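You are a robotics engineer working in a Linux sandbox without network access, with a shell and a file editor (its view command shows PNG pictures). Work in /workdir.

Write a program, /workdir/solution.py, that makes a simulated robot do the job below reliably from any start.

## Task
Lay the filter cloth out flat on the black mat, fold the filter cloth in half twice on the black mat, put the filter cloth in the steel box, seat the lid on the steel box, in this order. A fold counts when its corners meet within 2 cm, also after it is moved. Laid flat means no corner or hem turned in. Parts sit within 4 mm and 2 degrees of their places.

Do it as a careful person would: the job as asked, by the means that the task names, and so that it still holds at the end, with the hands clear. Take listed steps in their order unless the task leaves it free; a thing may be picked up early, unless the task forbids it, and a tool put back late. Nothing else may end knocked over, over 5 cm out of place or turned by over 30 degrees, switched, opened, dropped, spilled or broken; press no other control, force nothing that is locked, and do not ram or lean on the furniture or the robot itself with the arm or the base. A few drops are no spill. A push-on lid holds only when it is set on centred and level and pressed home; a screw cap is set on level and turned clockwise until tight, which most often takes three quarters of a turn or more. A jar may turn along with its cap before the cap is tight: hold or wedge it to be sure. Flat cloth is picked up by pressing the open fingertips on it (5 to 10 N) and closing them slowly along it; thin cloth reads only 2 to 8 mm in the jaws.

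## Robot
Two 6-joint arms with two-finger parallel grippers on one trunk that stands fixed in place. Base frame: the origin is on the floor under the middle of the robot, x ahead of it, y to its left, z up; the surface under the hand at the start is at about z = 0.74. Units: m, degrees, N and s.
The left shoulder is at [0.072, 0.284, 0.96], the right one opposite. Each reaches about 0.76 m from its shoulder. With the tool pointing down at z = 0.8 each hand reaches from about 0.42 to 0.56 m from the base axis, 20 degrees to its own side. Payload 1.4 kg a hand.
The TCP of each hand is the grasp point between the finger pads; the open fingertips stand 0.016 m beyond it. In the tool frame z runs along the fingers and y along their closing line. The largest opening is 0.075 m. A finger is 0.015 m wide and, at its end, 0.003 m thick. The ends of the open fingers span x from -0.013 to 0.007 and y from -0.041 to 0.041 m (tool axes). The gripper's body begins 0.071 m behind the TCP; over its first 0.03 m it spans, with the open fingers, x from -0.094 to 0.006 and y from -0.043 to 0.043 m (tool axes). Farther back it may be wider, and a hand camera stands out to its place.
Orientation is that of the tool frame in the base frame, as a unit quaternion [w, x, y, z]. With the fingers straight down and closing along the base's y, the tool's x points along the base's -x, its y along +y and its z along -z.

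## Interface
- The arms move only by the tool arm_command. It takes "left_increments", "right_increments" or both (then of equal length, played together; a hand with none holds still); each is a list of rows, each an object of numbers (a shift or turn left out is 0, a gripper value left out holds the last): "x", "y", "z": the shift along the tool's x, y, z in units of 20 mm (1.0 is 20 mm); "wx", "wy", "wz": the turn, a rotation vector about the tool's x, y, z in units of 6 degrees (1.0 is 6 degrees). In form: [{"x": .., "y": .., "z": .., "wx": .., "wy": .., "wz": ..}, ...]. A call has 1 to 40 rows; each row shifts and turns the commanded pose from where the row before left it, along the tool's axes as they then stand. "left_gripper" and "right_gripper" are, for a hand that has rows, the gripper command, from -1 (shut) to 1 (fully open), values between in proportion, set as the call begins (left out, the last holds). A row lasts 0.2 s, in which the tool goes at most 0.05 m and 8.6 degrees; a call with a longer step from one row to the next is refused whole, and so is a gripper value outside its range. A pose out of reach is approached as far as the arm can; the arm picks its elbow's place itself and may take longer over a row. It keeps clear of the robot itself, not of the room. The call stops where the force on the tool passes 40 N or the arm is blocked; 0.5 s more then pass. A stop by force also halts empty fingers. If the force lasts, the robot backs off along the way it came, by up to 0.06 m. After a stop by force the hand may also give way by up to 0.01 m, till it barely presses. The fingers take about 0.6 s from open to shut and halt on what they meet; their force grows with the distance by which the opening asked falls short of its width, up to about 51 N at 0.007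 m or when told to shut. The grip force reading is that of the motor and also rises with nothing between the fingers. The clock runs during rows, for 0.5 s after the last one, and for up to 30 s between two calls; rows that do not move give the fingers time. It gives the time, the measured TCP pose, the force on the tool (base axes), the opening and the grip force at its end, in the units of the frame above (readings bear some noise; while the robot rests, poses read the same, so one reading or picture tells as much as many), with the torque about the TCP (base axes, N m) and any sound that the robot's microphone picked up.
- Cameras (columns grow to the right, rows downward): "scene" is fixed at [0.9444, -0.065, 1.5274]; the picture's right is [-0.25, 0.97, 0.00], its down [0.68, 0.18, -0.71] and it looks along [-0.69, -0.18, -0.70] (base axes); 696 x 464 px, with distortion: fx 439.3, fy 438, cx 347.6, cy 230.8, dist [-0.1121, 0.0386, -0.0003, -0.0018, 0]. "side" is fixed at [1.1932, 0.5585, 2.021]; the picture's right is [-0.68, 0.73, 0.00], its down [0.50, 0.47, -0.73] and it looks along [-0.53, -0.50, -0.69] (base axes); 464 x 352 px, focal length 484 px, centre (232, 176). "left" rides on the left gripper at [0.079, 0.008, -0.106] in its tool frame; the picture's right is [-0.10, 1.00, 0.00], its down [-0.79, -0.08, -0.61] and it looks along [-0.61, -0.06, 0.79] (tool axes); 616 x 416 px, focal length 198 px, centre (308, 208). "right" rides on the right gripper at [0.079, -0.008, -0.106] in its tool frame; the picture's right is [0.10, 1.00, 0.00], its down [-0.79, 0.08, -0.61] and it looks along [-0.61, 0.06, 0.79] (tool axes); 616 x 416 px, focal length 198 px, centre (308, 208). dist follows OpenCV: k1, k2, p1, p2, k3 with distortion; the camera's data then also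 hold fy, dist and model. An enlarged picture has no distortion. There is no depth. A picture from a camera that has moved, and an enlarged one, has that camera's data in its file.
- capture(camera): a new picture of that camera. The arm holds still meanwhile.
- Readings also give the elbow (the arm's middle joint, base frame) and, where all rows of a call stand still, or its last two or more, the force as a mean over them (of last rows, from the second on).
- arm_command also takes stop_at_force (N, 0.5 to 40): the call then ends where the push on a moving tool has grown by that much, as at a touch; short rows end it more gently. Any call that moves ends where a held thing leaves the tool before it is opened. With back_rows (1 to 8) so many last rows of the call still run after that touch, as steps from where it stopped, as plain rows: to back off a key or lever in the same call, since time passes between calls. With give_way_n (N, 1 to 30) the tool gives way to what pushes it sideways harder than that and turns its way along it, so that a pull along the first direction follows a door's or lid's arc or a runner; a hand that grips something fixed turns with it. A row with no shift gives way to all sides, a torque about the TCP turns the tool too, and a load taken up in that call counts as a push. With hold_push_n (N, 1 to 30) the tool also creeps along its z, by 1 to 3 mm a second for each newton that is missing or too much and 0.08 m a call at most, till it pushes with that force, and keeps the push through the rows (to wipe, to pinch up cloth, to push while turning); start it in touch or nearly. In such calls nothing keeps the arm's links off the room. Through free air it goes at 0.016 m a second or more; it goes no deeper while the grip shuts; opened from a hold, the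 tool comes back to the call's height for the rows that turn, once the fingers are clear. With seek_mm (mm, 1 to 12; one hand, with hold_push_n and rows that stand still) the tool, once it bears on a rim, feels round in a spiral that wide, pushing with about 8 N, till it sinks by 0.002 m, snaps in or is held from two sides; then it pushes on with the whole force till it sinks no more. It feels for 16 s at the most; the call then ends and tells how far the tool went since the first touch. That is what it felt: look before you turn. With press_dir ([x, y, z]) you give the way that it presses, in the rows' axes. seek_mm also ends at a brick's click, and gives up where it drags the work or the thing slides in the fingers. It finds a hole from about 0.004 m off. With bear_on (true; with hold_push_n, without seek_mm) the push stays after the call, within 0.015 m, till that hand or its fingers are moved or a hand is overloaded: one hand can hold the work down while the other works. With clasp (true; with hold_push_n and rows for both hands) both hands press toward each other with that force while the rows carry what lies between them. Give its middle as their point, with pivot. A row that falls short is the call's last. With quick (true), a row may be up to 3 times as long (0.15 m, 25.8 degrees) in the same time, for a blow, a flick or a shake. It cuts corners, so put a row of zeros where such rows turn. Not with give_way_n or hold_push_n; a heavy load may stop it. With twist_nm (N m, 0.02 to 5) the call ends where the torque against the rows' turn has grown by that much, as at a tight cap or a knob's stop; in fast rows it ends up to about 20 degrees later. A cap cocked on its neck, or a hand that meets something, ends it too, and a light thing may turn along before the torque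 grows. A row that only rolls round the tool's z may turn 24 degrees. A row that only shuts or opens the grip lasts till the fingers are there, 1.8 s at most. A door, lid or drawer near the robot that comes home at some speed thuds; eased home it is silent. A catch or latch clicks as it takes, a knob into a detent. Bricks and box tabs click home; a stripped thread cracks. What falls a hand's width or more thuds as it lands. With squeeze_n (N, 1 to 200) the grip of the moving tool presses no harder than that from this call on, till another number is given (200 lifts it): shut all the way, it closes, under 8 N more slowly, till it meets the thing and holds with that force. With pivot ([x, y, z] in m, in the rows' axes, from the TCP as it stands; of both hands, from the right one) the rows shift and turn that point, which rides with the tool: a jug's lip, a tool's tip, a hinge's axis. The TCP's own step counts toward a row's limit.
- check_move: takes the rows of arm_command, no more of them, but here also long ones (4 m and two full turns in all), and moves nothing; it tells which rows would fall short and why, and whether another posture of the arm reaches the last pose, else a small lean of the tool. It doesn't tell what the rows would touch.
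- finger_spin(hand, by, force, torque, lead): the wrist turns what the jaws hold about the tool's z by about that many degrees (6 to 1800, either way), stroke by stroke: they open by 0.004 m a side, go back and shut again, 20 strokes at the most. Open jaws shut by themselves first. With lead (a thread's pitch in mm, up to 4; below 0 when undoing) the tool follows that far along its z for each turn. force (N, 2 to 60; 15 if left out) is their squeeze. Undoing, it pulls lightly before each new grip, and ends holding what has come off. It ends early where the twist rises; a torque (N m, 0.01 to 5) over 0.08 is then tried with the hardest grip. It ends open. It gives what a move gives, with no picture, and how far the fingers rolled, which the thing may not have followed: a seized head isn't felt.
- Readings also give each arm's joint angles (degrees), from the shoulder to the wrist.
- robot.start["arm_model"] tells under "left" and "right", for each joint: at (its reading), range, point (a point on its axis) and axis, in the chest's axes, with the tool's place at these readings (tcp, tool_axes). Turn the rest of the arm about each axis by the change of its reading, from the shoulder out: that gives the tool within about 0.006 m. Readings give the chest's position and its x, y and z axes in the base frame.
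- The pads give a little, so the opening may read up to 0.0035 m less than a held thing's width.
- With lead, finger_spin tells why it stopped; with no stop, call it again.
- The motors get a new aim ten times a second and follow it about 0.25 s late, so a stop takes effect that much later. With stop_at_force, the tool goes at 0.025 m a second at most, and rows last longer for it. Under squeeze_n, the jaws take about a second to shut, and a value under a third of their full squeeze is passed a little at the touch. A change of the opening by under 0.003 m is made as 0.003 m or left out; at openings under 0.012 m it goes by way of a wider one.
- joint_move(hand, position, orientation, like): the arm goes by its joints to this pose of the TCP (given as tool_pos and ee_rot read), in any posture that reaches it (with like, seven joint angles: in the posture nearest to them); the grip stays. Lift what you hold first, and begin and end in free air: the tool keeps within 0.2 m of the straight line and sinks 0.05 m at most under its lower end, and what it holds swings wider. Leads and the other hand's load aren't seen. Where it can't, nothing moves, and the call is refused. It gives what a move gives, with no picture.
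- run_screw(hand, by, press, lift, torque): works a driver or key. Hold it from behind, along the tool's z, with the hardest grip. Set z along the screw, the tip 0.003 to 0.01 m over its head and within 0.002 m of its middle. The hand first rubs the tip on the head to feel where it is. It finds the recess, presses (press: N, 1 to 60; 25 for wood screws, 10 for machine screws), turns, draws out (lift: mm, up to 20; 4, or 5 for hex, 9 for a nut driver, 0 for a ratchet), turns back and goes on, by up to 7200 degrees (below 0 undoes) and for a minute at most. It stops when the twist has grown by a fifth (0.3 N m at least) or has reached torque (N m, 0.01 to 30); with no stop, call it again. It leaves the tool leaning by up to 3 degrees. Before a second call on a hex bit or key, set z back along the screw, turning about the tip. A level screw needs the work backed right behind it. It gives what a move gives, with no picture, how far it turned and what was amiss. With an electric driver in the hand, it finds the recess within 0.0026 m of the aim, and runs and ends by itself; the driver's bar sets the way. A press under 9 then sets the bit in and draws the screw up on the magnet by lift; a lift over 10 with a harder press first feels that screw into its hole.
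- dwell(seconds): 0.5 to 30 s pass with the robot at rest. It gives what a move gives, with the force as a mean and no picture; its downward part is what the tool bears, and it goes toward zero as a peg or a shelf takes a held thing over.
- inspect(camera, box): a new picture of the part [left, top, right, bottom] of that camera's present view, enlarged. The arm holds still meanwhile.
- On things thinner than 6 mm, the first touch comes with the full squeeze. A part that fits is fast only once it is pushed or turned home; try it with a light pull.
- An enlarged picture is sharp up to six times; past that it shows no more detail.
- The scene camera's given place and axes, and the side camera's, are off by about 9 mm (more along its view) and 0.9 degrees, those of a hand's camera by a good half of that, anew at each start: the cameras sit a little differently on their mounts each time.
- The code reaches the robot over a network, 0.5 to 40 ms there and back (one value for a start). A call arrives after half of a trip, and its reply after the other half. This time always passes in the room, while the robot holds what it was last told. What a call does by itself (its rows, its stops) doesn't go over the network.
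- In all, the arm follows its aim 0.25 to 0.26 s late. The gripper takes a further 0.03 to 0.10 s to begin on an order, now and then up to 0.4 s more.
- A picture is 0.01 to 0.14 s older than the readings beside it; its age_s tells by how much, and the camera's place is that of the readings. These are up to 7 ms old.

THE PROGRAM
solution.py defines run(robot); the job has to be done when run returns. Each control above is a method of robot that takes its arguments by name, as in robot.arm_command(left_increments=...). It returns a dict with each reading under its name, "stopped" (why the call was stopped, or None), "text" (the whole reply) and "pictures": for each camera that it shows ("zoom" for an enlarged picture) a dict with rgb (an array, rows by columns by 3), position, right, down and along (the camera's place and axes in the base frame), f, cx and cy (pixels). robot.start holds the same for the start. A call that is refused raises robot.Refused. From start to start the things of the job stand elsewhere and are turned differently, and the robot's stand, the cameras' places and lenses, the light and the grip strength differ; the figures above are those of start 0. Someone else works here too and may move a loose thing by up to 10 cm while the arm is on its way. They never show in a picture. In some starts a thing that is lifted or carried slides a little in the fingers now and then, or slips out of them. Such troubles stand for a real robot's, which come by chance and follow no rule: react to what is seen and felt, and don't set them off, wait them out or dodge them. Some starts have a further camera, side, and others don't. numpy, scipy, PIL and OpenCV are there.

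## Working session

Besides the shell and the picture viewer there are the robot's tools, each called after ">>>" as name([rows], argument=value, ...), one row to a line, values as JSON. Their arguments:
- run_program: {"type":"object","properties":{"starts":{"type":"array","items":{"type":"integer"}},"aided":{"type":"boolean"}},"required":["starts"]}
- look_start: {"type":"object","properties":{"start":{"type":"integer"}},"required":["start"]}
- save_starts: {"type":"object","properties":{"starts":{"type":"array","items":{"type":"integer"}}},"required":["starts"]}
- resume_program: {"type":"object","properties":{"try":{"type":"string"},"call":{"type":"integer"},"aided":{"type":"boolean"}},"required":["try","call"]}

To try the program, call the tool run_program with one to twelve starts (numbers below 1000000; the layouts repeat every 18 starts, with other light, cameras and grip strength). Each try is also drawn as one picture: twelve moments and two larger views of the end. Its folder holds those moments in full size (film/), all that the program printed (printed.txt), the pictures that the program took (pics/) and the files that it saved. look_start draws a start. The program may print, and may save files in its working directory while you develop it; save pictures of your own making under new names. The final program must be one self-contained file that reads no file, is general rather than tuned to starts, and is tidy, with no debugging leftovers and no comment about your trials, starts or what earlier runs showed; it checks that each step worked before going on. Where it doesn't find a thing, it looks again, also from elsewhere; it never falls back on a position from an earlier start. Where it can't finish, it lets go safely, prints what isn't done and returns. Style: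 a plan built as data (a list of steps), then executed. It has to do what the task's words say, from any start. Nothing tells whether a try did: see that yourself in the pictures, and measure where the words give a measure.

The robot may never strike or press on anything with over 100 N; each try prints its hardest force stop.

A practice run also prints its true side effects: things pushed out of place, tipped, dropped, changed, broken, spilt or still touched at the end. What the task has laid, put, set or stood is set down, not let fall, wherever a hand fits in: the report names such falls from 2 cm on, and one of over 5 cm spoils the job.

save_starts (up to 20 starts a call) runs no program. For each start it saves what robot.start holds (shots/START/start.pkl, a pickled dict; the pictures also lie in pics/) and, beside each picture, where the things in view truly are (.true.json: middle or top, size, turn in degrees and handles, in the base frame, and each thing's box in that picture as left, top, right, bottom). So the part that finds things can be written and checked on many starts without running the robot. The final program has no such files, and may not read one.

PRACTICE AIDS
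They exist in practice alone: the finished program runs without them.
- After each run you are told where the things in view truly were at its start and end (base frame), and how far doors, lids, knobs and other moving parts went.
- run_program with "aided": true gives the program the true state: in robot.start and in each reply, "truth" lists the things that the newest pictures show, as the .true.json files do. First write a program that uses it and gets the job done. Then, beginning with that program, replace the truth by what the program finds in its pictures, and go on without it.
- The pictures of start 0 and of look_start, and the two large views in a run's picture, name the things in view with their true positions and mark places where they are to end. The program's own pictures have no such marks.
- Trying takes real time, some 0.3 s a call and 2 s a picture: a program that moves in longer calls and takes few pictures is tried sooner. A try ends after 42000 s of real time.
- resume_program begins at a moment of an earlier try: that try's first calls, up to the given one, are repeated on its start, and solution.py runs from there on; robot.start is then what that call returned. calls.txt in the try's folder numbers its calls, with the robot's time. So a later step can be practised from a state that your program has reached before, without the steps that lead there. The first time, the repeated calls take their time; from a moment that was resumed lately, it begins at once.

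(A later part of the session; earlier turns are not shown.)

```bash
cd /workdir && cat src/a_geometry.py src/d_motion.py
```

```text
"""Spread a filter cloth on the mat, fold it twice, box it and seat the lid.

Lengths are in metres and angles in radians. Places are held in the mat frame:
the origin is on the floor under the mat's middle, x points to the wall, y to the left.
"""
import re
from collections import Counter, namedtuple
from contextlib import suppress
from functools import cached_property
from itertools import permutations

import cv2
import numpy as np
from scipy.interpolate import interp1d
from scipy.ndimage import gaussian_filter1d, map_coordinates, minimum_filter1d
from scipy.optimize import least_squares
from scipy.spatial.transform import Rotation

rad = np.radians
norm = np.linalg.norm

MAT_Z = 0.742
MAT_HALF = np.array([0.215, 0.200])
TABLE_SIDES = np.array([0.364, 0.455, 0.245, 0.465])
SIDE_NORMALS = np.array([[1., 0, 0], [0, 1, 0], [-1, 0, 0], [0, -1, 0]])
UP = np.array([0., 0, 1])


class Failed(Exception):
    """A step cannot be finished."""


# ---------------------------------------------------------------- geometry

def turn(vector):
    return cv2.Rodrigues(np.asarray(vector, float))[0]


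def turn_vector(matrix):
    return Rotation.from_matrix(matrix).as_rotvec()


def about_z(angle):
    return turn([0, 0, angle])


def unit(vector):
    vector = np.asarray(vector, float)
    return vector / np.maximum(norm(vector, axis=-1, keepdims=True), 1e-12)


def heading(vector):
    return np.arctan2(vector[1], vector[0])


def direction(angle):
    return np.array([np.cos(angle), np.sin(angle)])


def left_of(vector):
    return np.stack([-vector[..., 1], vector[..., 0]], -1)


def wrap(angle, period=2 * np.pi):
    return (angle + period / 2) % period - period / 2


def at(xy, height=0.0):
    """The point at this height over the mat's surface."""
    return np.array([xy[0], xy[1], MAT_Z + height])


class Square:
    """A square block: its middle, the heading of one side, half its side, and the height and slope of its top."""

    def __init__(self, middle, yaw, half, height=0.0, slope=(0.0, 0.0)):
        self.middle, self.yaw, self.half, self.height = np.array(middle[:2]), wrap(yaw, np.pi / 2), half, height
        self.slope = np.array(slope)

    def top(self, xy):
        """The points of its top's plane over these places."""
        return np.concatenate([xy, MAT_Z + self.height + (xy - self.middle) @ self.slope[:, None]], -1)

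    def local(self, points):
        return (np.asarray(points)[..., :2] - self.middle) @ about_z(self.yaw)[:2, :2]

    def corners(self):
        return self.middle + self.half * np.array([[1, 1], [-1, 1], [-1, -1], [1, -1]]) @ about_z(-self.yaw)[:2, :2]

    def outside(self, points):
        """How far the points lie outside the square, seen from above; negative inside."""
        beyond = np.abs(self.local(points)) - self.half
        return norm(np.maximum(beyond, 0), axis=-1) + np.minimum(beyond.max(-1), 0)

    def gaps(self, balls):
        """How far each ball (x, y, z, radius) is from the walls."""
        return np.hypot(self.outside(balls), np.maximum(balls[:, 2] - MAT_Z - self.height, 0)) - balls[:, 3]


# ---------------------------------------------------------------- arm kinematics

SHOULDER_OFFSET, UPPER_ARM, FOREARM, FOREARM_BEND, WRIST_LINK = 0.02, 0.264, 0.25224, rad(13.76), 0.074
WRIST_TO_TCP = np.array([0.044, 0, 0.1663])
TCP_TO_TIP = np.array([-0.001, 0, 0.0185])
FINGERS_DOWN = np.diag([-1., 1, -1])
JOINT_LOW = rad([-140, -80, 26, -84, -80, -113])
JOINT_HIGH = rad([140, 112, 168, 84, 80, 113])


def chain(q):
    """Elbow, wrist pitch joint, wrist centre, TCP and tool axes, from the arm's foot."""
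    swing = about_z(q[0])
    elbow = np.array([SHOULDER_OFFSET + UPPER_ARM * np.sin(q[1]), 0, UPPER_ARM * np.cos(q[1])])
    slope = q[1] + q[2] - FOREARM_BEND
    joint = elbow + FOREARM * np.array([np.sin(slope), 0, np.cos(slope)])
    pitch = swing @ turn([0, q[1] + q[2] + q[3] - np.pi, 0])
    axes = pitch @ turn([q[4], 0, 0]) @ about_z(q[5]) @ FINGERS_DOWN
    wrist = swing @ joint - WRIST_LINK * pitch[:, 2]
    return swing @ elbow, swing @ joint, wrist, wrist + axes @ WRIST_TO_TCP, axes


def solve_chain(tcp, axes):
    """Joint angles for a TCP pose; the elbow angle goes negative where it is too far."""
    wrist = tcp - axes @ WRIST_TO_TCP
    swing = heading(wrist)
    local = about_z(-swing) @ axes @ FINGERS_DOWN
    pitch = np.arctan2(local[0, 2], local[2, 2])
    side = -np.arcsin(np.clip(local[1, 2], -1, 1))
    roll = np.arctan2(local[1, 0], local[1, 1])
    out = np.hypot(*wrist[:2]) + WRIST_LINK * np.sin(pitch) - SHOULDER_OFFSET
    high = wrist[2] + WRIST_LINK * np.cos(pitch)
    cosine = (out ** 2 + high ** 2 - UPPER_ARM ** 2 - FOREARM ** 2) / (2 * UPPER_ARM * FOREARM)
    bend = np.arccos(np.clip(cosine, -1, 1))
    lift = np.arctan2(out, high) - np.arctan2(FOREARM * np.sin(bend), UPPER_ARM + FOREARM * np.cos(bend))
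    elbow = bend + FOREARM_BEND - max(cosine - 1, 0)
    return np.array([swing, lift, elbow, pitch + np.pi - lift - elbow, side, roll])


def stiction(q):
    """How far each joint trails its aim; the shoulder's friction grows with its load."""
    return rad([0.44, max(0.85 + 0.9 * np.sin(q[1]), 0.6), 1.1, 1.25, 1.05, 0.95])


def joint_room(q):
    """The smallest distance of any joint from the end of its working range."""
    return min((q - JOINT_LOW).min(), (JOINT_HIGH - q).min())


# ---------------------------------------------------------------- motion

JOINT_SIGNS = {'left': np.array([-1, 1, 1, 1, 1, 1]), 'right': np.array([1, 1, 1, 1, -1, -1])}
JOINT_STIFFNESS = np.array([80., 80, 80, 10, 10, 10])
JOINT_EASE = np.array([1, 1, 1, 0.5, 0.3, 0.3])
OPEN = 0.075
ROW_TIME = 0.2
GRIPPER_BALLS = np.array([[-0.044, 0, -0.12, 0.04], [-0.066, 0, -0.085, 0.045], [-0.022, 0, -0.085, 0.045],
                          [0.04, 0, -0.105, 0.014], [0.085, 0, -0.112, 0.021], [-0.02, 0, -0.045, 0.032],
                          [-0.008, 0, -0.015, 0.02], [-0.003, 0, 0.005, 0.012]])
PLATE = np.array([[-0.09, -0.432, 0.795], [0.161, 0.432, 0.858]])
PLATE_MARGINS = np.array([0.017, 0.015, 0.017, 0.017, 0.034, 0.035, 0.015, 0.016, 0.038, 0.038, 0.048])
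ARM_GAP = 0.02


def grip_axes(facing, tilt=0.0, tilt_heading=None):
    """Tool axes with the camera looking along facing, and the fingers tilted toward tilt_heading."""
    toward = facing if tilt_heading is None else tilt_heading
    return turn(-tilt * np.r_[left_of(direction(toward)), 0]) @ about_z(facing) @ FINGERS_DOWN


def gap_between(balls, others):
    return (norm(balls[:, None, :3] - others[:, :3], axis=2) - balls[:, 3:] - others[:, 3]).min()


def tip_jacobian(q):
    def tip(angles):
        tcp, axes = chain(angles)[3:]
        return tcp + axes @ TCP_TO_TIP
    return np.array([(tip(q + 1e-4 * e) - tip(q)) / 1e-4 for e in np.eye(6)]).T


class Hand:
    """One arm, addressed by the true pose of the point between its fingertips."""

    def __init__(self, name, survey, start, obstacles):
        self.name, self.survey, self.obstacles = name, survey, obstacles
        self.read(start)
        self.aim = self.q.copy()
        self.goal = self.q.copy()
        self.load, self.support, self.burden = np.zeros(6), np.zeros(6), 0.0
        self.opening, self.astray = OPEN, False

    def read(self, reply):
        angles = np.array(reply[self.name + '_joint angles'])[[0, 1, 3, 4, 5, 6]]
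        self.q = rad(angles - [0, 0, 0, 0, 90, 0]) * JOINT_SIGNS[self.name]
        self.width = reply[self.name + '_grip_width']
        self.force = self.survey.stand()[1] @ reply[self.name + '_wrist_force']

    @property
    def foot(self):
        return self.survey.foot_pose(self.name)[0]

    def pose(self, q=None):
        tcp, axes = self.survey.tool_pose(self.name, self.q if q is None else q)
        return tcp + axes @ TCP_TO_TIP, axes

    @property
    def tip(self):
        return self.pose()[0]

    def joints(self, tip, axes):
        return self.survey.joints_for(self.name, tip - axes @ TCP_TO_TIP, axes)

    def crowding(self, q):
        """How far each part of the hand intrudes on the room kept round the robot, the table and the things on it."""
        balls = self.balls(q)[-11:]
        shift, swing = self.survey.stand()
        centres = (balls[:, :3] - shift) @ swing
        gaps = [norm(centres - np.clip(centres, *PLATE), axis=1) - balls[:, 3] - PLATE_MARGINS,
                norm(balls[3:, :2] - self.foot[:2], axis=1) - balls[3:, 3] - 0.07,
                balls[:-3, 2] - balls[:-3, 3] - MAT_Z - 0.015]
        gaps += [thing.gaps(balls[:-2]) - 0.013 for thing in self.obstacles.values()]
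        return np.maximum(-np.concatenate(gaps), 0)

    def can_take(self, q, intrusion=0.0):
        return joint_room(q) > rad(2) and self.crowding(q).max() <= intrusion

    def reach(self, tip, axes, guess=None, hinge=None):
        """Joint angles that put the fingertips there, the axes turned as little as need be, and that about the hinge."""
        def misfit(q):
            place, actual = self.pose(q)
            error = turn_vector(actual @ axes.T)
            error = error if hinge is None else error - 0.7 * (error @ hinge) * hinge
            return np.r_[(place - tip) / 0.0005, error / rad(10), self.crowding(q) / 0.001]

        low, high = JOINT_LOW + rad(2), JOINT_HIGH - rad(2)
        q = self.joints(tip, axes)
        guess = q if guess is None else guess
        if self.can_take(q) and abs(q[5] - guess[5]) < np.pi:
            return q
        return least_squares(misfit, np.clip(guess, low + 0.01, high - 0.01), bounds=(low, high), ftol=1e-3,
                             max_nfev=60).x

    def shifted(self, q, tip):
        """Joint angles near these that bring the fingertips to this place nearby."""
        for _ in range(3):
            slopes = self.survey.foot_pose(self.name)[1] @ tip_jacobian(q) * JOINT_EASE
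            step = slopes.T @ np.linalg.solve(slopes @ slopes.T + 1e-4 * np.eye(3), tip - self.pose(q)[0])
            q = np.clip(q + JOINT_EASE * step, JOINT_LOW - rad(2), JOINT_HIGH + rad(2))
        return q

    def outward(self, xy):
        return heading(np.asarray(xy)[:2] - self.foot[:2])

    def balls(self, q=None):
        """Balls (x, y, z, radius) that cover the arm; the last eight are the hand."""
        q = (self.q if q is None else q) + self.survey.x[self.survey.part[self.name]][:6]
        elbow, joint, wrist, tcp, axes = chain(q)
        motor = wrist + 0.055 * np.cross(about_z(q[0])[:, 1], unit(joint - wrist))
        centres = np.vstack([np.linspace(0 * elbow, elbow, 6), np.linspace(elbow, joint, 6), wrist, motor,
                             tcp + GRIPPER_BALLS[:, :3] @ axes.T])
        foot, lean = self.survey.foot_pose(self.name)
        return np.c_[foot + centres @ lean.T, np.r_[np.full(14, 0.042), GRIPPER_BALLS[:, 3]]]

    def fingers(self, q, opening):
        """Balls that cover the fingers at this opening."""
        tip, axes = self.pose(q)
        return np.array([np.r_[tip + axes @ [x, side * (opening / 2 + y), z], radius] for side in (1, -1)
                         for x, y, z, radius in ((0, 0, -0.006, 0.008), (-0.004, 0.002, -0.024, 0.012),
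                                                 (-0.01, 0.004, -0.045, 0.018))])

    def bearing(self, force, q=None):
        """The joint offsets with which the fingertips exert this force."""
        return tip_jacobian(self.q if q is None else q).T @ (self.survey.stand()[1].T @ force) / JOINT_STIFFNESS

    def aims_along(self, path, load):
        """Joint aims that make the sticking joints follow the path, bear the hand's burden and end with this load."""
        usual = stiction(self.q)
        lead = np.clip(self.aim - self.q - self.load - self.support, -1.8 * usual, 1.8 * usual)
        ways = first_ways = np.sign(lead)
        surplus = np.maximum(np.abs(lead) - usual, -rad(0.15)) * (np.abs(lead) > 0.6 * usual) * (not self.load.any())
        driven, last, aims = np.zeros(6, bool), self.q, []
        for k, q in enumerate(path):
            moves, presses = np.abs(q - last) > rad(0.1), np.abs(load) > 0.5 * usual
            ways = np.where(presses, np.sign(load), np.where(moves, np.sign(q - last), ways))
            driven, last = driven | moves | presses, np.where(moves, q, last)
            kept = (ways == first_ways) * (np.abs(q - self.q) < rad(15)) * ~presses
            lead = lead + driven * np.clip(ways * (stiction(q) + kept * surplus) - lead, -rad(1.6), rad(1.6))
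            share = min((k + 1) / max(len(path) - 1, 1), 1)
            self.support = self.bearing(self.burden * UP, q) if self.burden else np.zeros(6)
            aims.append(q + lead + self.support + self.load + share * (load - self.load))
        return aims


def row_between(before, after):
    """The row that leads from one set of joint angles to another."""
    (tcp, axes), (next_tcp, next_axes) = chain(before)[3:], chain(after)[3:]
    numbers = np.r_[axes.T @ (next_tcp - tcp) / 0.02, turn_vector(axes.T @ next_axes) / rad(6)]
    return dict(zip(('x', 'y', 'z', 'wx', 'wy', 'wz'), numbers.tolist()))


def row_length(before, after):
    """That row's share of the longest step allowed."""
    numbers = list(row_between(before, after).values())
    return max(norm(numbers[:3]) * 0.02 / 0.049, norm(numbers[3:]) * 6 / 8.4)


def short_steps(before, after):
    """The way between two sets of joint angles for each hand, cut into steps that a row can make."""
    parts = int(np.ceil(max(row_length(a, b) for a, b in zip(before, after))))
    if parts <= 1:
        return [after]
    stops = np.linspace(before, after, parts + 1)
    return [step for a, b in zip(stops, stops[1:]) for step in short_steps(a, b)]


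def paced(path):
    """The path (steps by hands by joints), slowed where it is fast and eased in and out."""
    lengths = np.array([max(max(row_length(a, b) for a, b in zip(before, after)), np.abs(after - before).max() / rad(13))
                        for before, after in zip(path, path[1:])])
    gone = np.cumsum(lengths) - lengths / 2
    allowed = np.minimum(np.sqrt(0.04 + np.minimum(0.5 * gone, 0.22 * (lengths.sum() - gone))), 0.86)
    times = np.r_[0, np.cumsum(np.maximum(lengths / allowed, 1))]
    return interp1d(times, path, axis=0)(np.linspace(0, times[-1], int(np.ceil(times[-1] - 0.01)) + 1))


class Rig:
    """Both arms and all cameras."""

    def __init__(self, robot, survey):
        self.robot, self.survey, self.obstacles, self.time = robot, survey, {}, 0.0
        self.left, self.right = self.hands = [Hand(name, survey, robot.start, self.obstacles) for name in HANDS]

    def other(self, hand):
        return self.right if hand is self.left else self.left

    def hidden(self, view):
        """Where the robot may stand between the camera and the table."""
        mask = np.uint8(~view.clear_of_gripper())
        shift, swing = self.survey.stand()
        plate = np.array([[x, y, z] for x in np.linspace(*PLATE[:, 0], 3) for y in np.linspace(*PLATE[:, 1], 9)
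                          for z in PLATE[:, 2]]) @ swing.T + shift
        plate = plate[(plate - view.place) @ view.axes[:, 2] > 0.05]
        if len(plate):
            cv2.fillConvexPoly(mask, cv2.convexHull(np.int32(view.project(plate))), 1)
        for hand in self.hands:
            for ball in hand.balls()[:0 if hand.name == view.camera else None]:
                depth = (ball[:3] - view.place) @ view.axes[:, 2]
                if depth > 0.1:
                    radius = (ball[3] + 0.022) * view.focal[0] * norm(ball[:3] - view.place) / depth ** 2
                    cv2.circle(mask, tuple(int(n) for n in view.project(ball[:3])), int(radius), 1, -1)
        return mask > 0

    def read(self, reply):
        for hand in self.hands:
            hand.read(reply)
        self.time = reply['time_s']
        return reply

    def anchor(self, hand):
        """Make the pose where the hand is its commanded pose, which is unknown after a row fell short."""
        q = hand.q.copy()
        tcp, axes = chain(q)[3:]
        angles = np.degrees(q * JOINT_SIGNS[hand.name]) + [0, 0, 0, 0, 90, 0]
        with suppress(self.robot.Refused):
            self.read(self.robot.joint_move(hand=hand.name, position=(self.survey.foot[hand.name] + tcp).tolist(),
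                                            orientation=np.roll(Rotation.from_matrix(axes).as_quat(), 1).tolist(),
                                            like=np.insert(angles, 2, 0).tolist()))
            hand.aim, hand.astray = q, False
        note('anchor', hand.name, not hand.astray)

    def command(self, steps, **arguments):
        """One call that leads the hands' aims through these steps; its reply, and the number of rows that ran."""
        for hand, aims in steps.items():
            arguments[hand.name + '_increments'] = [row_between(a, b) for a, b in zip([hand.aim] + aims, aims)]
        reply = self.read(self.robot.arm_command(**arguments))
        short = dict(re.findall(r'(\w+) hand out of reach.*?row (\d+)', reply['text'])) if len(steps) == 2 else {}
        count = min([len(aims)] + [int(row) for row in short.values()])
        for hand, aims in steps.items():
            hand.aim, hand.astray = aims[count - 1], hand.astray or hand.name in short
            if reply['stopped']:
                hand.aim, hand.goal, hand.astray = hand.q.copy(), hand.q.copy(), False
                hand.load, hand.support = np.zeros(6), np.zeros(6)
            if hand.astray and hand.tip[2] > MAT_Z + 0.025:
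                self.anchor(hand)
        return reply, count

    def set_jaws(self, openings):
        for hand, opening in openings.items():
            hand.opening = opening
        return {hand.name + '_gripper': float(2 * opening / OPEN - 1) for hand, opening in openings.items()}

    def play(self, paths, openings=None, loads=None, **options):
        """Run joint paths of equal length; False if the robot stopped short of their end."""
        hands, aims = list(paths), []
        path = paced(np.stack([[hand.q] + list(paths[hand]) for hand in hands], 1))
        for k, hand in enumerate(hands):
            load = (loads or {}).get(hand, np.zeros(6))
            aims.append(hand.aims_along(list(path[1:, k]) + [path[-1, k]], load))
            hand.goal, hand.load = path[-1, k], load
        steps = [np.array([hand.aim for hand in hands])]
        for step in np.stack(aims, 1):
            steps += short_steps(steps[-1], step)
        steps, jaws, setbacks = steps[1:], self.set_jaws(openings or {}), 0
        while steps:
            chunk = (short_steps(np.array([hand.aim for hand in hands]), steps[0]) + steps[1:])
            reply, count = self.command({hand: [step[k] for step in chunk[:40]] for k, hand in enumerate(hands)},
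                                        **jaws, **options)
            setbacks += count < len(chunk[:40])
            if reply['stopped'] or 'meet the other arm' in reply['text'] or setbacks > 3:
                return False
            steps, jaws = chunk[count:], {}
        return True

    def skirt(self, before, after, depth=3):
        """The step from one set of joint angles to the next, with more stops where it would cut close by something."""
        middle = {hand: (before[hand] + q) / 2 for hand, q in after.items()}
        cutting = [hand for hand, q in middle.items() if hand.crowding(q).max() > 0.007]
        if not cutting or not depth:
            return [after]
        for hand in cutting:
            place = (hand.pose(before[hand])[0] + hand.pose(after[hand])[0]) / 2
            middle[hand] = hand.reach(place, hand.pose(middle[hand])[1], middle[hand])
        if any(hand.crowding(middle[hand]).max() > 0.007 for hand in cutting):
            return [after]
        return self.skirt(before, middle, depth - 1) + self.skirt(middle, after, depth - 1)

    def trace(self, routes, speed, rows=1, arcs=False):
        """Joint paths that lead the fingertips in step through lists of joint angles, straight or round the shoulder."""
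        steps = [{hand: hand.q for hand in routes}]
        stops = {hand: [(hand.pose(q)[0], q) for q in [hand.q] + route] for hand, route in routes.items()}
        for k in range(len(next(iter(routes.values())))):
            legs = {hand: stop[k] + stop[k + 1] for hand, stop in stops.items()}
            count = max(max(norm(end - tip) / (speed * ROW_TIME), np.abs(end_q - q).max() / rad(12))
                        for tip, q, end, end_q in legs.values())
            for share in np.linspace(0, 1, max(int(np.ceil(count)), rows) + 1)[1:]:
                step = {}
                for hand, (tip, q, end, end_q) in legs.items():
                    place = tip + share * (end - tip)
                    if arcs:
                        radii = norm(np.array([tip, end])[:, :2] - hand.foot[:2], axis=1)
                        place[:2] = hand.foot[:2] + np.interp(share, [0, 1], radii) * direction(hand.outward(place))
                    step[hand] = hand.shifted(q + share * (end_q - q), place)
                    if share < 1 and hand.crowding(step[hand]).max() > 0.003:
                        step[hand] = hand.reach(place, hand.pose(step[hand])[1], step[hand])
                steps += self.skirt(steps[-1], step)
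        return {hand: [step[hand] for step in steps[1:]] for hand in routes}

    def line(self, routes, speed=0.2, rows=1, **extras):
        return self.play(self.trace(routes, speed, rows), **extras)

    def swing(self, goals, **extras):
        """Go to these joint angles by the shortest way."""
        count = int(max(np.abs(q - hand.q).max() / rad(12) for hand, q in goals.items())) + 2
        return self.play({hand: np.linspace(hand.q, q, count)[1:] for hand, q in goals.items()}, **extras)

    def travel(self, goals, **extras):
        """Go through free air to these joint angles, one hand waiting for the other where they would meet."""
        paths = self.trace({hand: [q] for hand, q in goals.items()}, 0.25, arcs=True)
        count = len(next(iter(paths.values())))
        balls = [[hand.balls(q) for q in [hand.q] + paths.get(hand, [hand.q] * count)] for hand in self.hands]

        def steps(wait):
            return np.clip(np.arange(count + abs(wait) + 1)[:, None] - np.maximum([wait, -wait], 0), 0, count)

        def gap(wait):
            return min(gap_between(balls[0][i], balls[1][j]) for i, j in steps(wait))

        wait = max((0, -count // 2, count // 2, -count, count), key=lambda wait: min(gap(wait), ARM_GAP))
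        return self.play({hand: [([hand.q] + paths[hand])[k] for k in ks[1:]]
                          for hand, ks in zip(self.hands, steps(wait).T) if hand in goals}, **extras)

    def settle(self, hands, within=0.003, tries=2):
        """Nudge the joints until the fingertips rest where they were last sent."""
        for _ in range(tries):
            astray = [hand for hand in hands if norm(hand.tip - hand.pose(hand.goal)[0]) > within]
            if astray:
                self.play({hand: [hand.goal] for hand in astray})

    def grip(self, openings, rows=2, **options):
        """Set the fingers' openings while the arms keep their aim."""
        self.command({hand: [hand.aim] * rows for hand in openings}, **self.set_jaws(openings), **options)

    def rest(self, seconds):
        self.read(self.robot.dwell(seconds=seconds))

    def look(self, camera):
        """A new picture; that of a hand camera is fitted to the mat."""
        for pause in (0, 1.0):
            if pause:
                self.rest(pause)
            view = self.survey.view(camera, self.robot.capture(camera=camera)['pictures'][camera])
            view.registered = camera not in HANDS or self.survey.register(view)
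            if view.registered:
                break
        view.hidden = self.hidden(view)
        return view

    def glance(self, hand):
        """A new picture of a hand's camera, placed by the arm's readings alone."""
        return self.survey.view(hand.name, self.robot.capture(camera=hand.name)['pictures'][hand.name])

    def zoom(self, view, points, margin=0.0):
        """An enlarged picture, from where the view was taken, of the part round these points."""
        spots = np.array([point + margin * np.array([x, y, 0]) for point in points for x in (-1, 1) for y in (-1, 1)])
        pixels, size = view.project(spots), np.array(view.rgb.shape[1::-1])
        span = size * np.clip((np.ptp(pixels, axis=0) / size).max(), 1 / 6, 1)
        corner = np.clip((pixels.min(0) + pixels.max(0) - span) / 2, 0, size - span)
        box = [int(n) for n in np.r_[corner, corner + span]]
        close = self.survey.view(view.camera, self.robot.inspect(camera=view.camera, box=box)['pictures']['zoom'])
        close.place, close.axes = view.place, view.axes
        close.hidden = self.hidden(close)
        return close

    def fixed_views(self, points, margin=0.0):
        """Enlarged pictures of these points from the cameras that stand in the room."""
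        return [self.zoom(self.survey.view(*start), points, margin) for start in self.survey.fixed.items()]

    def close_views(self, hands, points, margin):
        """Enlarged pictures of these points from the cameras in the room and those of these hands."""
        return self.fixed_views(points, margin) + [self.zoom(self.look(hand.name), points, margin) for hand in hands]
```

```bash
cd /workdir && cat src/b_pictures.py src/e_setup.py src/f_cloth_vision.py src/y_job.py src/z_run.py
```

```text
# ---------------------------------------------------------------- pictures

WOOD_TINT = np.array([0.225, 0.33])
CLOTH_TINT = np.array([0.06, 0.18])
GRIPPER_TINT = np.array([0.035, 0.035])
GRIPPER_OUTLINE = np.array([[-0.36, -0.22], [-0.86, 0.40], [-0.62, 0.85], [-0.45, 1.1], [0.45, 1.1],
                            [0.62, 0.85], [0.86, 0.40], [0.36, -0.22]])


class View:
    """One picture with its lens and its camera's pose in the mat frame."""

    def __init__(self, camera, data):
        self.camera, self.rgb = camera, data['rgb']
        self.focal = np.array([data['f'], data.get('fy', data['f'])])
        self.centre = np.array([data['cx'], data['cy']])
        self.lens = np.array(data.get('dist', np.zeros(5)), float)
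        self.read_place = np.array(data['position'], float)
        self.read_axes = Rotation.from_matrix(np.column_stack([data['right'], data['down'], data['along']])).as_matrix()
        self.place, self.axes = self.read_place, self.read_axes
        self.white = np.zeros(2)
        self.q, self.hidden = None, np.zeros(self.rgb.shape[:2], bool)
        self.logs = np.log(cv2.GaussianBlur(self.rgb.astype(np.float32), (0, 0), 0.8) + 4)

    def project(self, points, pose=None):
        place, axes = pose or (self.place, self.axes)
        local = (np.asarray(points, float) - place) @ axes
        flat = local[..., :2] / np.maximum(local[..., 2:], 1e-3)
        if self.lens.any():
            k1, k2, p1, p2, k3 = self.lens
            x, y = flat[..., 0], flat[..., 1]
            r2 = np.minimum(x * x + y * y, 2.0)
            gain = 1 + k1 * r2 + k2 * r2 ** 2 + k3 * r2 ** 3
            flat = np.stack([x * gain + 2 * p1 * x * y + p2 * (r2 + 2 * x * x),
                             y * gain + p1 * (r2 + 2 * y * y) + 2 * p2 * x * y], -1)
        return flat * self.focal + self.centre

    def rays(self, pixels):
        pixels = np.asarray(pixels, float)
        flat = (pixels - self.centre) / self.focal
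        if self.lens.any():
            flat = cv2.undistortPoints(flat.reshape(-1, 1, 2), np.eye(3), self.lens).reshape(flat.shape)
        return unit(np.concatenate([flat, np.ones_like(flat[..., :1])], -1) @ self.axes.T)

    def on_plane(self, pixels, z=MAT_Z):
        rays = self.rays(pixels)
        return self.place + rays * (z - self.place[2]) / np.minimum(rays[..., 2:], -1e-3)

    def inside(self, pixels, margin=1):
        height, width = self.rgb.shape[:2]
        return ((pixels > margin) & (pixels < np.array([width, height]) - margin)).all(-1)

    def sample(self, image, pixels):
        return map_coordinates(image, [pixels[..., 1] - 0.5, pixels[..., 0] - 0.5], order=1, mode='nearest')

    def tint(self):
        """Log colour ratios red/green and green/blue, free of the camera's colour cast."""
        return self.logs[..., :2] - self.logs[..., 1:] - self.white.astype(np.float32)

    def wood(self):
        tint = self.tint()
        return (tint[..., 0] > 0.145) & (tint[..., 1] > 0.22) & (tint[..., 0] < 0.36) & (tint[..., 1] < 0.5)

    def grey(self):
        return (np.abs(self.tint() - 0.015) < 0.085).all(-1)

    def clear_of_gripper(self):
        """False where a hand camera may see its own gripper."""
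        mask = np.ones(self.rgb.shape[:2], np.uint8)
        if self.q is not None:
            cv2.fillPoly(mask, [np.int32(GRIPPER_OUTLINE * self.focal + self.centre)], 0)
        return mask > 0


class Grid:
    """A raster on a level plane; rows run along x and columns along y."""

    def __init__(self, low, high, step):
        self.low, self.step = np.array(low, float), step
        self.xy = np.stack(np.meshgrid(*[np.arange(a, b, step) for a, b in zip(low, high)], indexing='ij'), -1)

    def cell(self, xy):
        return (np.asarray(xy)[..., :2] - self.low) / self.step

    def place(self, cell):
        return self.low + np.asarray(cell) * self.step

    def draw(self, view, image, z=MAT_Z, outside=0.0):
        """The image as it would look from straight above, were all of it at height z."""
        points = np.concatenate([self.xy, np.full_like(self.xy[..., :1], z)], -1)
        pixels = (view.project(points) - 0.5).astype(np.float32)
        return cv2.remap(image.astype(np.float32), pixels[..., 0], pixels[..., 1], cv2.INTER_LINEAR,
                         borderValue=(outside,) * 3)

    def read(self, image, xy):
        cell = self.cell(xy)
        return map_coordinates(image.astype(np.float32), [cell[..., 0], cell[..., 1]], order=1, mode='nearest')


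def find_mat(view):
    """The mat's middle and turn in the base frame, and the camera's colour cast."""
    grid = Grid((-0.5, -1.2), (1.4, 1.0), 0.01)
    tints = grid.draw(view, view.tint(), outside=-9)[45:135, 50:180].reshape(-1, 2)
    counts, a, b = np.histogram2d(*tints.T, bins=30, range=[[0.05, 0.45], [0.15, 0.55]])
    i, j = np.unravel_index(cv2.GaussianBlur(counts, (0, 0), 1).argmax(), counts.shape)
    view.white = view.white + np.array([a[i:i + 2].mean(), b[j:j + 2].mean()]) - WOOD_TINT
    wood = view.wood()
    dark = view.grey() & (view.logs[..., 1] < np.median(view.logs[..., 1][wood]) - 0.4)
    wood, dark = grid.draw(view, wood), grid.draw(view, dark)
    best = (-np.inf,)
    for angle in rad(np.arange(-80, 81, 2.5)):
        xy = Grid((-0.62, -0.62), (0.625, 0.625), 0.01).xy @ about_z(angle)[:2, :2]
        beyond = (xy @ SIDE_NORMALS[:, :2].T - TABLE_SIDES).max(-1)
        mat = (np.abs(xy) < MAT_HALF).all(-1)
        wood_shape = ((beyond < 0) & ~mat) * 1.0 - 2.0 * mat - 1.0 * ((beyond > 0.02) & (beyond < 0.08))
        score = (cv2.matchTemplate(wood, np.float32(wood_shape), cv2.TM_CCORR)
                 + cv2.matchTemplate(dark, np.float32(mat), cv2.TM_CCORR))
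        cell = np.unravel_index(score.argmax(), score.shape)
        if score[cell] > best[0]:
            best = (score[cell], grid.place(np.array(cell) + 62), angle)
    if best[0] < 2000:
        return None
    return best[1], best[2]


def measure_white(view):
    """Set the view's colour cast from what it shows of the mat and the table; False if too little."""
    xy = Grid((-0.24, -0.45), (0.35, 0.45), 0.01).xy.reshape(-1, 2)
    pixels = view.project(np.c_[xy, np.full(len(xy), MAT_Z)])
    seen = view.inside(pixels)
    xy, (columns, rows) = xy[seen], pixels[seen].astype(int).T
    tint, clear = view.tint()[rows, columns], view.clear_of_gripper()[rows, columns]
    on_mat = (np.abs(xy) < MAT_HALF - 0.02).all(1) & view.grey()[rows, columns] & clear
    on_wood = (np.abs(xy) > MAT_HALF + 0.02).any(1) & view.wood()[rows, columns]
    casts = np.vstack([tint[on_mat], tint[on_wood] - WOOD_TINT])
    if len(casts) < 150:
        return False
    view.white = view.white + np.median(casts, 0)
    return True


def find_sides(view, reach, table):
    """Points on the sides of the mat (0-3) and the table (4-7), each with its pixel and normal."""
    redness = np.exp(view.logs[..., 0] - view.white[0]) - np.exp(view.logs[..., 2] + view.white[1])
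    wood, grey = view.wood().astype(np.float32), view.grey().astype(np.float32)
    clear = view.clear_of_gripper().astype(np.float32)
    steps = np.arange(-reach - 4, reach + 4.1, 0.5)
    found = []
    for side in range(8):
        sides, z = (np.tile(MAT_HALF, 2), MAT_Z) if side < 4 else (table, MAT_Z - 0.002)
        outward, along = SIDE_NORMALS[side % 4], SIDE_NORMALS[(side + 1) % 4]
        if side >= 4 and view.place @ outward > sides[side % 4] - 0.01:
            continue
        spots = np.linspace(0.015 - sides[(side + 3) % 4], sides[(side + 1) % 4] - 0.015, 32)
        points = outward * sides[side % 4] + spots[:, None] * along + z * UP
        pixels = view.project(points)
        normals = left_of(unit(view.project(points + 1e-3 * along) - pixels))
        to_wood = view.project(points + 1e-3 * outward * (1 if side < 4 else -1)) - pixels
        normals *= np.sign((to_wood * normals).sum(1))[:, None]
        lines = pixels[:, None] + steps[:, None] * normals[:, None]
        value, is_wood, is_grey, usable = (view.sample(image, lines) for image in (redness, wood, grey, clear))
        usable = usable * view.inside(lines)
        fit = is_wood[:, 14:] * is_grey[:, :-14] * usable[:, 14:] * usable[:, :-14]
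        rise = (value[:, 8:-6] - value[:, 6:-8]) * (fit > 0.7) / (1 + (steps[7:-7] / reach) ** 2)
        for i in np.flatnonzero((rise.max(1) > 2) & ((points - view.place) @ view.axes[:, 2] > 0.05)):
            k = rise[i].argmax() + 7
            ramp = value[i, k - 5:k + 6]
            if ramp[-1] - ramp[0] > 15:
                offset = steps[k - 5] + 0.5 * (((ramp[-1] - ramp) / (ramp[-1] - ramp[0])).sum() - 0.5)
                found.append(np.r_[side, points[i], pixels[i] + offset * normals[i], normals[i]])
    return np.array(found).reshape(-1, 8)


# ---------------------------------------------------------------- getting ready

def start_survey(robot):
    """Find the mat and fit the fixed cameras to it."""
    pictures = dict(robot.start['pictures'])
    fixed = [name for name in ('scene', 'side') if name in pictures]
    for camera in fixed * 3:
        view = View(camera, pictures[camera])
        mat = find_mat(view)
        if mat is not None:
            break
        pictures[camera] = robot.capture(camera=camera)['pictures'][camera]
    else:
        raise Failed('the mat is not in view')
    survey = Survey(robot.start, *mat)
    survey.white[camera] = view.white
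    for camera in fixed:
        view = survey.view(camera, pictures[camera])
        measure_white(view)
        survey.register(view)
        measure_white(view)
        survey.white[camera] = view.white
        survey.fixed[camera] = pictures[camera]
    return survey


def survey_poses(hand):
    """Poses high over the table from which the hand's camera sees the sides of the mat."""
    middle = hand.outward((0, 0))
    inward = -1 if hand.name == 'left' else 1
    poses = []
    for swing, reach, height, tilt, roll in ((-18, 0.33, 0.27, 8, 25), (-12, 0.42, 0.20, 12, -20),
                                             (-25, 0.47, 0.16, 20, 60), (-22, 0.40, 0.25, 42, 0)):
        way = middle + inward * rad(swing)
        poses.append(hand.reach(at(hand.foot[:2] + reach * direction(way), height),
                                grip_axes(way + inward * rad(roll), rad(tilt), way)))
    return poses


def learn_arms(rig):
    """Show each hand's camera the mat from several poses."""
    views = {hand: [] for hand in rig.hands}
    for poses in zip(*[survey_poses(hand) for hand in rig.hands]):
        rig.swing(dict(zip(rig.hands, poses)))
        for hand in rig.hands:
            view = rig.look(hand.name)
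            if view.registered and measure_white(view):
                rig.survey.white[hand.name] = view.white
            views[hand].append(view)
    for hand in rig.hands:
        rig.survey.register_fingers(hand.name, views[hand])


# ---------------------------------------------------------------- seeing the cloth

TABLE_GRID = Grid((-0.30, -0.47), (0.37, 0.50), 0.001)


def disc(radius):
    return cv2.getStructuringElement(cv2.MORPH_ELLIPSE, (2 * radius + 1,) * 2)


def largest_patch(mask):
    """The outline of the mask's largest patch as (row, column) cells, and the patch with its holes filled."""
    outlines = cv2.findContours(np.uint8(mask), cv2.RETR_EXTERNAL, cv2.CHAIN_APPROX_NONE)[0]
    filled = np.zeros(mask.shape, np.uint8)
    if not outlines:
        return np.zeros((0, 2)), filled > 0
    outline = max(outlines, key=cv2.contourArea)
    return outline[:, 0, ::-1], cv2.drawContours(filled, [outline], 0, 1, -1) > 0


def table_pixels(view):
    """Where the view shows the table top or what lies on it."""
    rows, columns = view.rgb.shape[:2]
    pixels = np.stack(np.meshgrid(np.arange(2, columns, 4), np.arange(2, rows, 4)), -1)
    xy = view.on_plane(pixels)[..., :2]
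    on_table = (xy @ SIDE_NORMALS[:, :2].T < TABLE_SIDES + [-0.005, 0.03, 0.03, 0]).all(-1)
    return cv2.resize(np.uint8(on_table), (columns, rows), interpolation=cv2.INTER_NEAREST) > 0


def cloth_pixels(view):
    """Where the view shows the cloth: bright, and of a hue that no blend of wood and grey has."""
    logs = np.log(cv2.GaussianBlur(view.rgb.astype(np.float32), (0, 0), 2.0) + 4)
    tint = logs[..., :2] - logs[..., 1:] - view.white
    hue, light = tint[..., 1] - 1.47 * tint[..., 0], view.logs[..., 1]
    usable = table_pixels(view) & (view.rgb[..., 2] < 246)
    plain = usable & (hue < 0.055)
    if plain.sum() > 2000:
        hue = hue - np.median(hue[plain])
    hued = usable & (hue > 0.045) & (tint[..., 1] > 0.08) & ((view.rgb[..., 0] < 248) | (tint[..., 1] < 0.25))
    sure = cv2.erode(np.uint8(hued), disc(4)) > 0
    if sure.sum() < 30:
        return np.zeros(light.shape, bool)
    level = np.percentile(light[sure], 60)
    dark = plain & (light < level - 0.5) & view.grey() & ~view.hidden
    floor = np.median(light[dark]) + 0.2 if dark.sum() > 2000 else level - 0.7
    core = cv2.morphologyEx(np.uint8(hued & (light > floor)), cv2.MORPH_OPEN, disc(2))
    rim = ((cv2.dilate(core, disc(3)) > 0) & (light > np.maximum(cv2.dilate(light, disc(3)) - 0.42, floor))
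           & (view.tint()[..., 0] < 0.14) & (tint[..., 1] > 0.09))
    mask = np.uint8(rim | (cv2.erode(core, disc(3)) > 0))
    return cv2.medianBlur(cv2.morphologyEx(mask, cv2.MORPH_CLOSE, disc(2)), 3) > 0


class Outline:
    """The cloth's outline on the mat's plane, as points a millimetre apart, counter-clockwise."""

    def __init__(self, mask):
        cells, self.mask = largest_patch(mask)
        self.area = self.mask.sum() * TABLE_GRID.step ** 2
        self.points = np.zeros((0, 2))
        if self.area > 5e-4:
            xy = gaussian_filter1d(TABLE_GRID.place(cells), 1.0, axis=0, mode='wrap')
            xy = xy if cv2.contourArea(np.float32(xy), True) > 0 else xy[::-1]
            along = np.r_[0, np.cumsum(norm(np.diff(xy, axis=0), axis=1))]
            self.points = np.stack([np.interp(np.arange(0, along[-1], 0.001), along, c) for c in xy.T], 1)
            self.middle = TABLE_GRID.place(np.argwhere(self.mask).mean(0))

    def peaks(self, arm, widest):
        """Where the outline, taken at this scale, turns left most sharply."""
        if len(self.points) < 4 * arm:
            return []
        ahead, behind = (unit(np.roll(self.points, -k, 0) - self.points) for k in (arm, -arm))
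        angles = np.arctan2((left_of(ahead) * behind).sum(1), (ahead * behind).sum(1)) % (2 * np.pi)
        return np.flatnonzero((angles == minimum_filter1d(angles, arm, mode='wrap')) & (angles < widest))

    @cached_property
    def corners(self):
        """The pointed places of the outline, and the square corners whose tips stand up or are turned in."""
        pointed = [Corner(np.roll(self.points, -k, 0), 4, 32, 0.001) for k in self.peaks(22, rad(135))]
        cropped = [Corner(np.roll(self.points, -k, 0), 26, 70, 0.016) for k in self.peaks(55, rad(120))]
        corners = []
        for corner in sorted(pointed + [c for c in cropped if c.doubt < 6 and c.blunt > 0.003], key=lambda c: c.doubt):
            if all(norm(corner.xy - other.xy) > 0.028 for other in corners):
                corners.append(corner)
        return corners

    def nearest(self, xy):
        return int(norm(self.points - xy, axis=1).argmin())

    def crossing(self, xy, along):
        """The place nearest to xy where the outline crosses the line through it."""
        aside = np.abs((self.points - xy) @ left_of(along))
        return self.points[(norm(self.points - xy, axis=1) + 10 * aside).argmin()]

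    def bulge(self, start, end, skip=0.0):
        """How far the outline strays from the straight line between two of its places, the shorter way round."""
        first, last = sorted((self.nearest(start), self.nearest(end)))
        arc = min(self.points[first:last + 1], np.vstack([self.points[last:], self.points[:first + 1]]), key=len)
        middle = np.minimum(norm(arc - start, axis=1), norm(arc - end, axis=1)) >= skip
        return np.abs((arc[middle] - start) @ left_of(unit(end - start))).max(initial=0)

    def quad(self, ahead):
        """The corners near-left, far-left, far-right and near-right of a four-cornered outline, else None."""
        if len(self.corners) < 4:
            return None
        ways = [a * ahead + b * left_of(ahead) for a, b in ((-1, 1), (1, 1), (1, -1), (-1, -1))]
        quad = [max(self.corners, key=lambda corner: corner.xy @ way) for way in ways]
        return quad if len(set(quad)) == 4 else None


class Corner:
    """A corner of an outline that starts there: where its sides meet, how much of its tip is missing, how sure it is."""

    def __init__(self, points, first, last, missing):
        sides, anchors, wobble = [], [], 0
        for stretch in (points[first:last], points[-first:-last:-1]):
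            anchor, way = stretch.mean(0), np.linalg.svd(stretch - stretch.mean(0))[2][0]
            wobble = max(wobble, np.abs((stretch - anchor) @ left_of(way)).max())
            sides.append(way * np.sign(way @ (stretch[-1] - stretch[0])))
            anchors.append(anchor)
        steps = np.linalg.lstsq(np.transpose([sides[0], -sides[1]]), anchors[1] - anchors[0], rcond=None)[0]
        crossing = anchors[0] + steps[0] * sides[0]
        self.inward = unit(sides[0] + sides[1])
        self.blunt = max(((np.vstack([points[:last], points[-last:]]) - crossing) @ self.inward).min(), 0)
        self.xy = crossing if self.blunt < missing + 0.003 else points[0]
        self.angle = np.arccos(np.clip(sides[0] @ sides[1], -1, 1))
        self.doubt = (((self.angle - np.pi / 2) / rad(12)) ** 2 + (max(self.blunt - missing, 0) / 0.0015) ** 2
                      + (wobble / 0.0015) ** 2 + missing / 0.008)


def cloth_outline(views):
    """The outline of what some view shows as cloth and no view shows as bare."""
    cloth, bare = False, False
    for view in views:
        pixels, light = cloth_pixels(view), view.logs[..., 1]
        pale = ~pixels & ~view.wood() & (light > (np.median(light[pixels]) - 0.3 if pixels.any() else np.inf))
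        unknown = view.hidden | (cv2.dilate(cv2.erode(np.uint8(pale), disc(2)), disc(4)) > 0)
        shown = np.uint8(TABLE_GRID.draw(view, pixels, MAT_Z + 0.001) > 0.5)
        filled = largest_patch(cv2.morphologyEx(shown, cv2.MORPH_CLOSE, disc(9)))[1]
        cloth, bare = cloth | filled, bare | (TABLE_GRID.draw(view, ~unknown, MAT_Z + 0.001) > 0.9) & ~filled
    return Outline(cv2.morphologyEx(np.uint8(cloth & ~bare), cv2.MORPH_OPEN, disc(1)))


def printed_line(views, xy, along, stretch, height, reach):
    """The point abreast of xy on the line that is printed along this stretch from it; None if none shows."""
    across = np.arange(-reach - 0.006, reach + 0.006, 0.0005)
    spots = xy + np.linspace(*stretch, 17)[:, None, None] * along + across[:, None] * left_of(along)
    offsets = []
    for view in views:
        pixels = view.project(np.dstack([spots, np.full(spots.shape[:2], MAT_Z + height)]))
        if view.inside(pixels).all() and not view.sample(np.uint8(view.hidden), pixels).any():
            blue = gaussian_filter1d(view.sample(view.logs[..., 2] - view.logs[..., 0], pixels).mean(0), 2)
            dip = np.minimum(blue[:-24], blue[24:]) - blue[12:-12]
            offsets += [across[12 + dip.argmax()]] if dip.max() > 0.012 else []
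    return xy + np.median(offsets) * left_of(along) if offsets else None


# ---------------------------------------------------------------- the job

TIME_LIMIT = 1800
MAT_FOCUS, STEEL_FOCUS = np.array([-0.02, 0.04]), np.array([0.05, -0.3])
VANTAGES = np.array([[0.0, -0.12], [0.05, -0.3], [0.2, -0.2], [-0.1, -0.35]])


class Job:
    """The robot, and the things as they were last seen."""

    def __init__(self, rig):
        self.rig, self.site, self.tries = rig, choose_site(rig), Counter()
        self.cloth = self.box = self.lid = self.carried = self.line = None
        self.views, self.shunned, self.lays, self.misses = [], [], 0, 0

    def track(self, views):
        """Follow the lid and the box in these views, search for them where they have moved, and keep clear of them."""
        lid, box = self.lid, self.box
        self.lid = lid = lid and lid.half and fit_lid(views, lid) or find_lid(views) or lid
        if lid and lid.height < BOX_RIM:
            self.box = box = box and fit_box(hide(views, lid), box) or find_box(views, lid) or box
        if lid and box:
            self.rig.obstacles.update(box=Square(box.middle, box.yaw, BOX_HALF + 0.0015, BOX_RIM),
                                      lid=Square(lid.middle, lid.yaw, LID_HALF, lid.height),
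                                      knob=Square(lid.middle, 0.0, KNOB_RADIUS, lid.height + KNOB_TOP))
            stage_things(self)

    def look(self, focus):
        """Stand back, and see the things with all cameras, closely round the focus."""
        rig = self.rig
        rig.travel({hand: watch_pose(hand, focus) for hand in rig.hands})
        hands = [rig.look(hand.name) for hand in rig.hands]
        steel = rig.fixed_views([at(STEEL_FOCUS)], 0.28)
        self.views = hands + (steel if focus is STEEL_FOCUS else rig.fixed_views([at(focus)], 0.25))
        self.cloth = cloth_outline(self.views)
        stage(f'area {self.cloth.area:.4f}')
        self.track(steel + hands)


def steel_found(job):
    return job.box is not None and job.lid is not None


def find_steel(job):
    """Look closely for the box and the lid, each time from elsewhere."""
    rig, place = job.rig, VANTAGES[job.tries[find_steel] % len(VANTAGES)]
    rig.travel({hand: watch_pose(hand, place) for hand in rig.hands})
    job.track(rig.close_views(rig.hands, [at(STEEL_FOCUS)], 0.28))


Step = namedtuple('Step', 'name act check focus tries fall_back')
PLAN = (
    Step('find the box and the lid', find_steel, steel_found, np.array([-0.06, 0.2]), 5, 0),
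    Step('make room for the cloth', park_lid, lid_aside, np.array([-0.06, 0.2]), 4, 0),
    Step('lay the cloth out flat', spread_cloth, lies_flat, MAT_FOCUS, 30, 0),
    Step('fold the cloth in half', fold_once, folded_once, MAT_FOCUS, 8, 1),
    Step('fold the cloth in half again', fold_again, folded_twice, MAT_FOCUS, 6, 2),
    Step('put the cloth in the box', box_cloth, boxed, STEEL_FOCUS, 5, 3),
    Step('seat the lid on the box', seat_lid, seated, STEEL_FOCUS, 8, 0),
)


def free_hands(job):
    """Set down whatever the hands still hold."""
    rig, carried, job.carried = job.rig, job.carried, None
    if carried and carried.hand.opening == 0 and carried.held():
        with suppress(Failed):
            carried.set_down(rig, parking_place(job))
    if carried and carried.hand.opening == 0:
        leave_knob(rig)
    put_down(rig)


def execute(job, plan):
    """Try each step until its check holds, going back where earlier work has come undone; the steps left."""
    done = 0
    while done < len(plan):
        step = plan[done]
        if step.check(job):
            done += 1
        elif step.fall_back and not plan[done - 1].check(job):
            done -= step.fall_back
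        elif job.tries[step.act] >= step.tries or job.rig.time > TIME_LIMIT:
            break
        else:
            job.tries[step.act] += 1
            note('####', step.name, job.tries[step.act])
            try:
                step.act(job)
            except (Failed, job.rig.robot.Refused) as trouble:
                print(f'{step.name}: {trouble}')
            free_hands(job)
            job.look(step.focus)
    return plan[done:]


def run(robot):
    left = PLAN
    try:
        rig = Rig(robot, start_survey(robot))
        learn_arms(rig)
        left = execute(Job(rig), PLAN)
    except (Failed, robot.Refused) as trouble:
        print(trouble)
    print('Not done: ' + '; '.join(step.name for step in left) if left else 'Done.')
```

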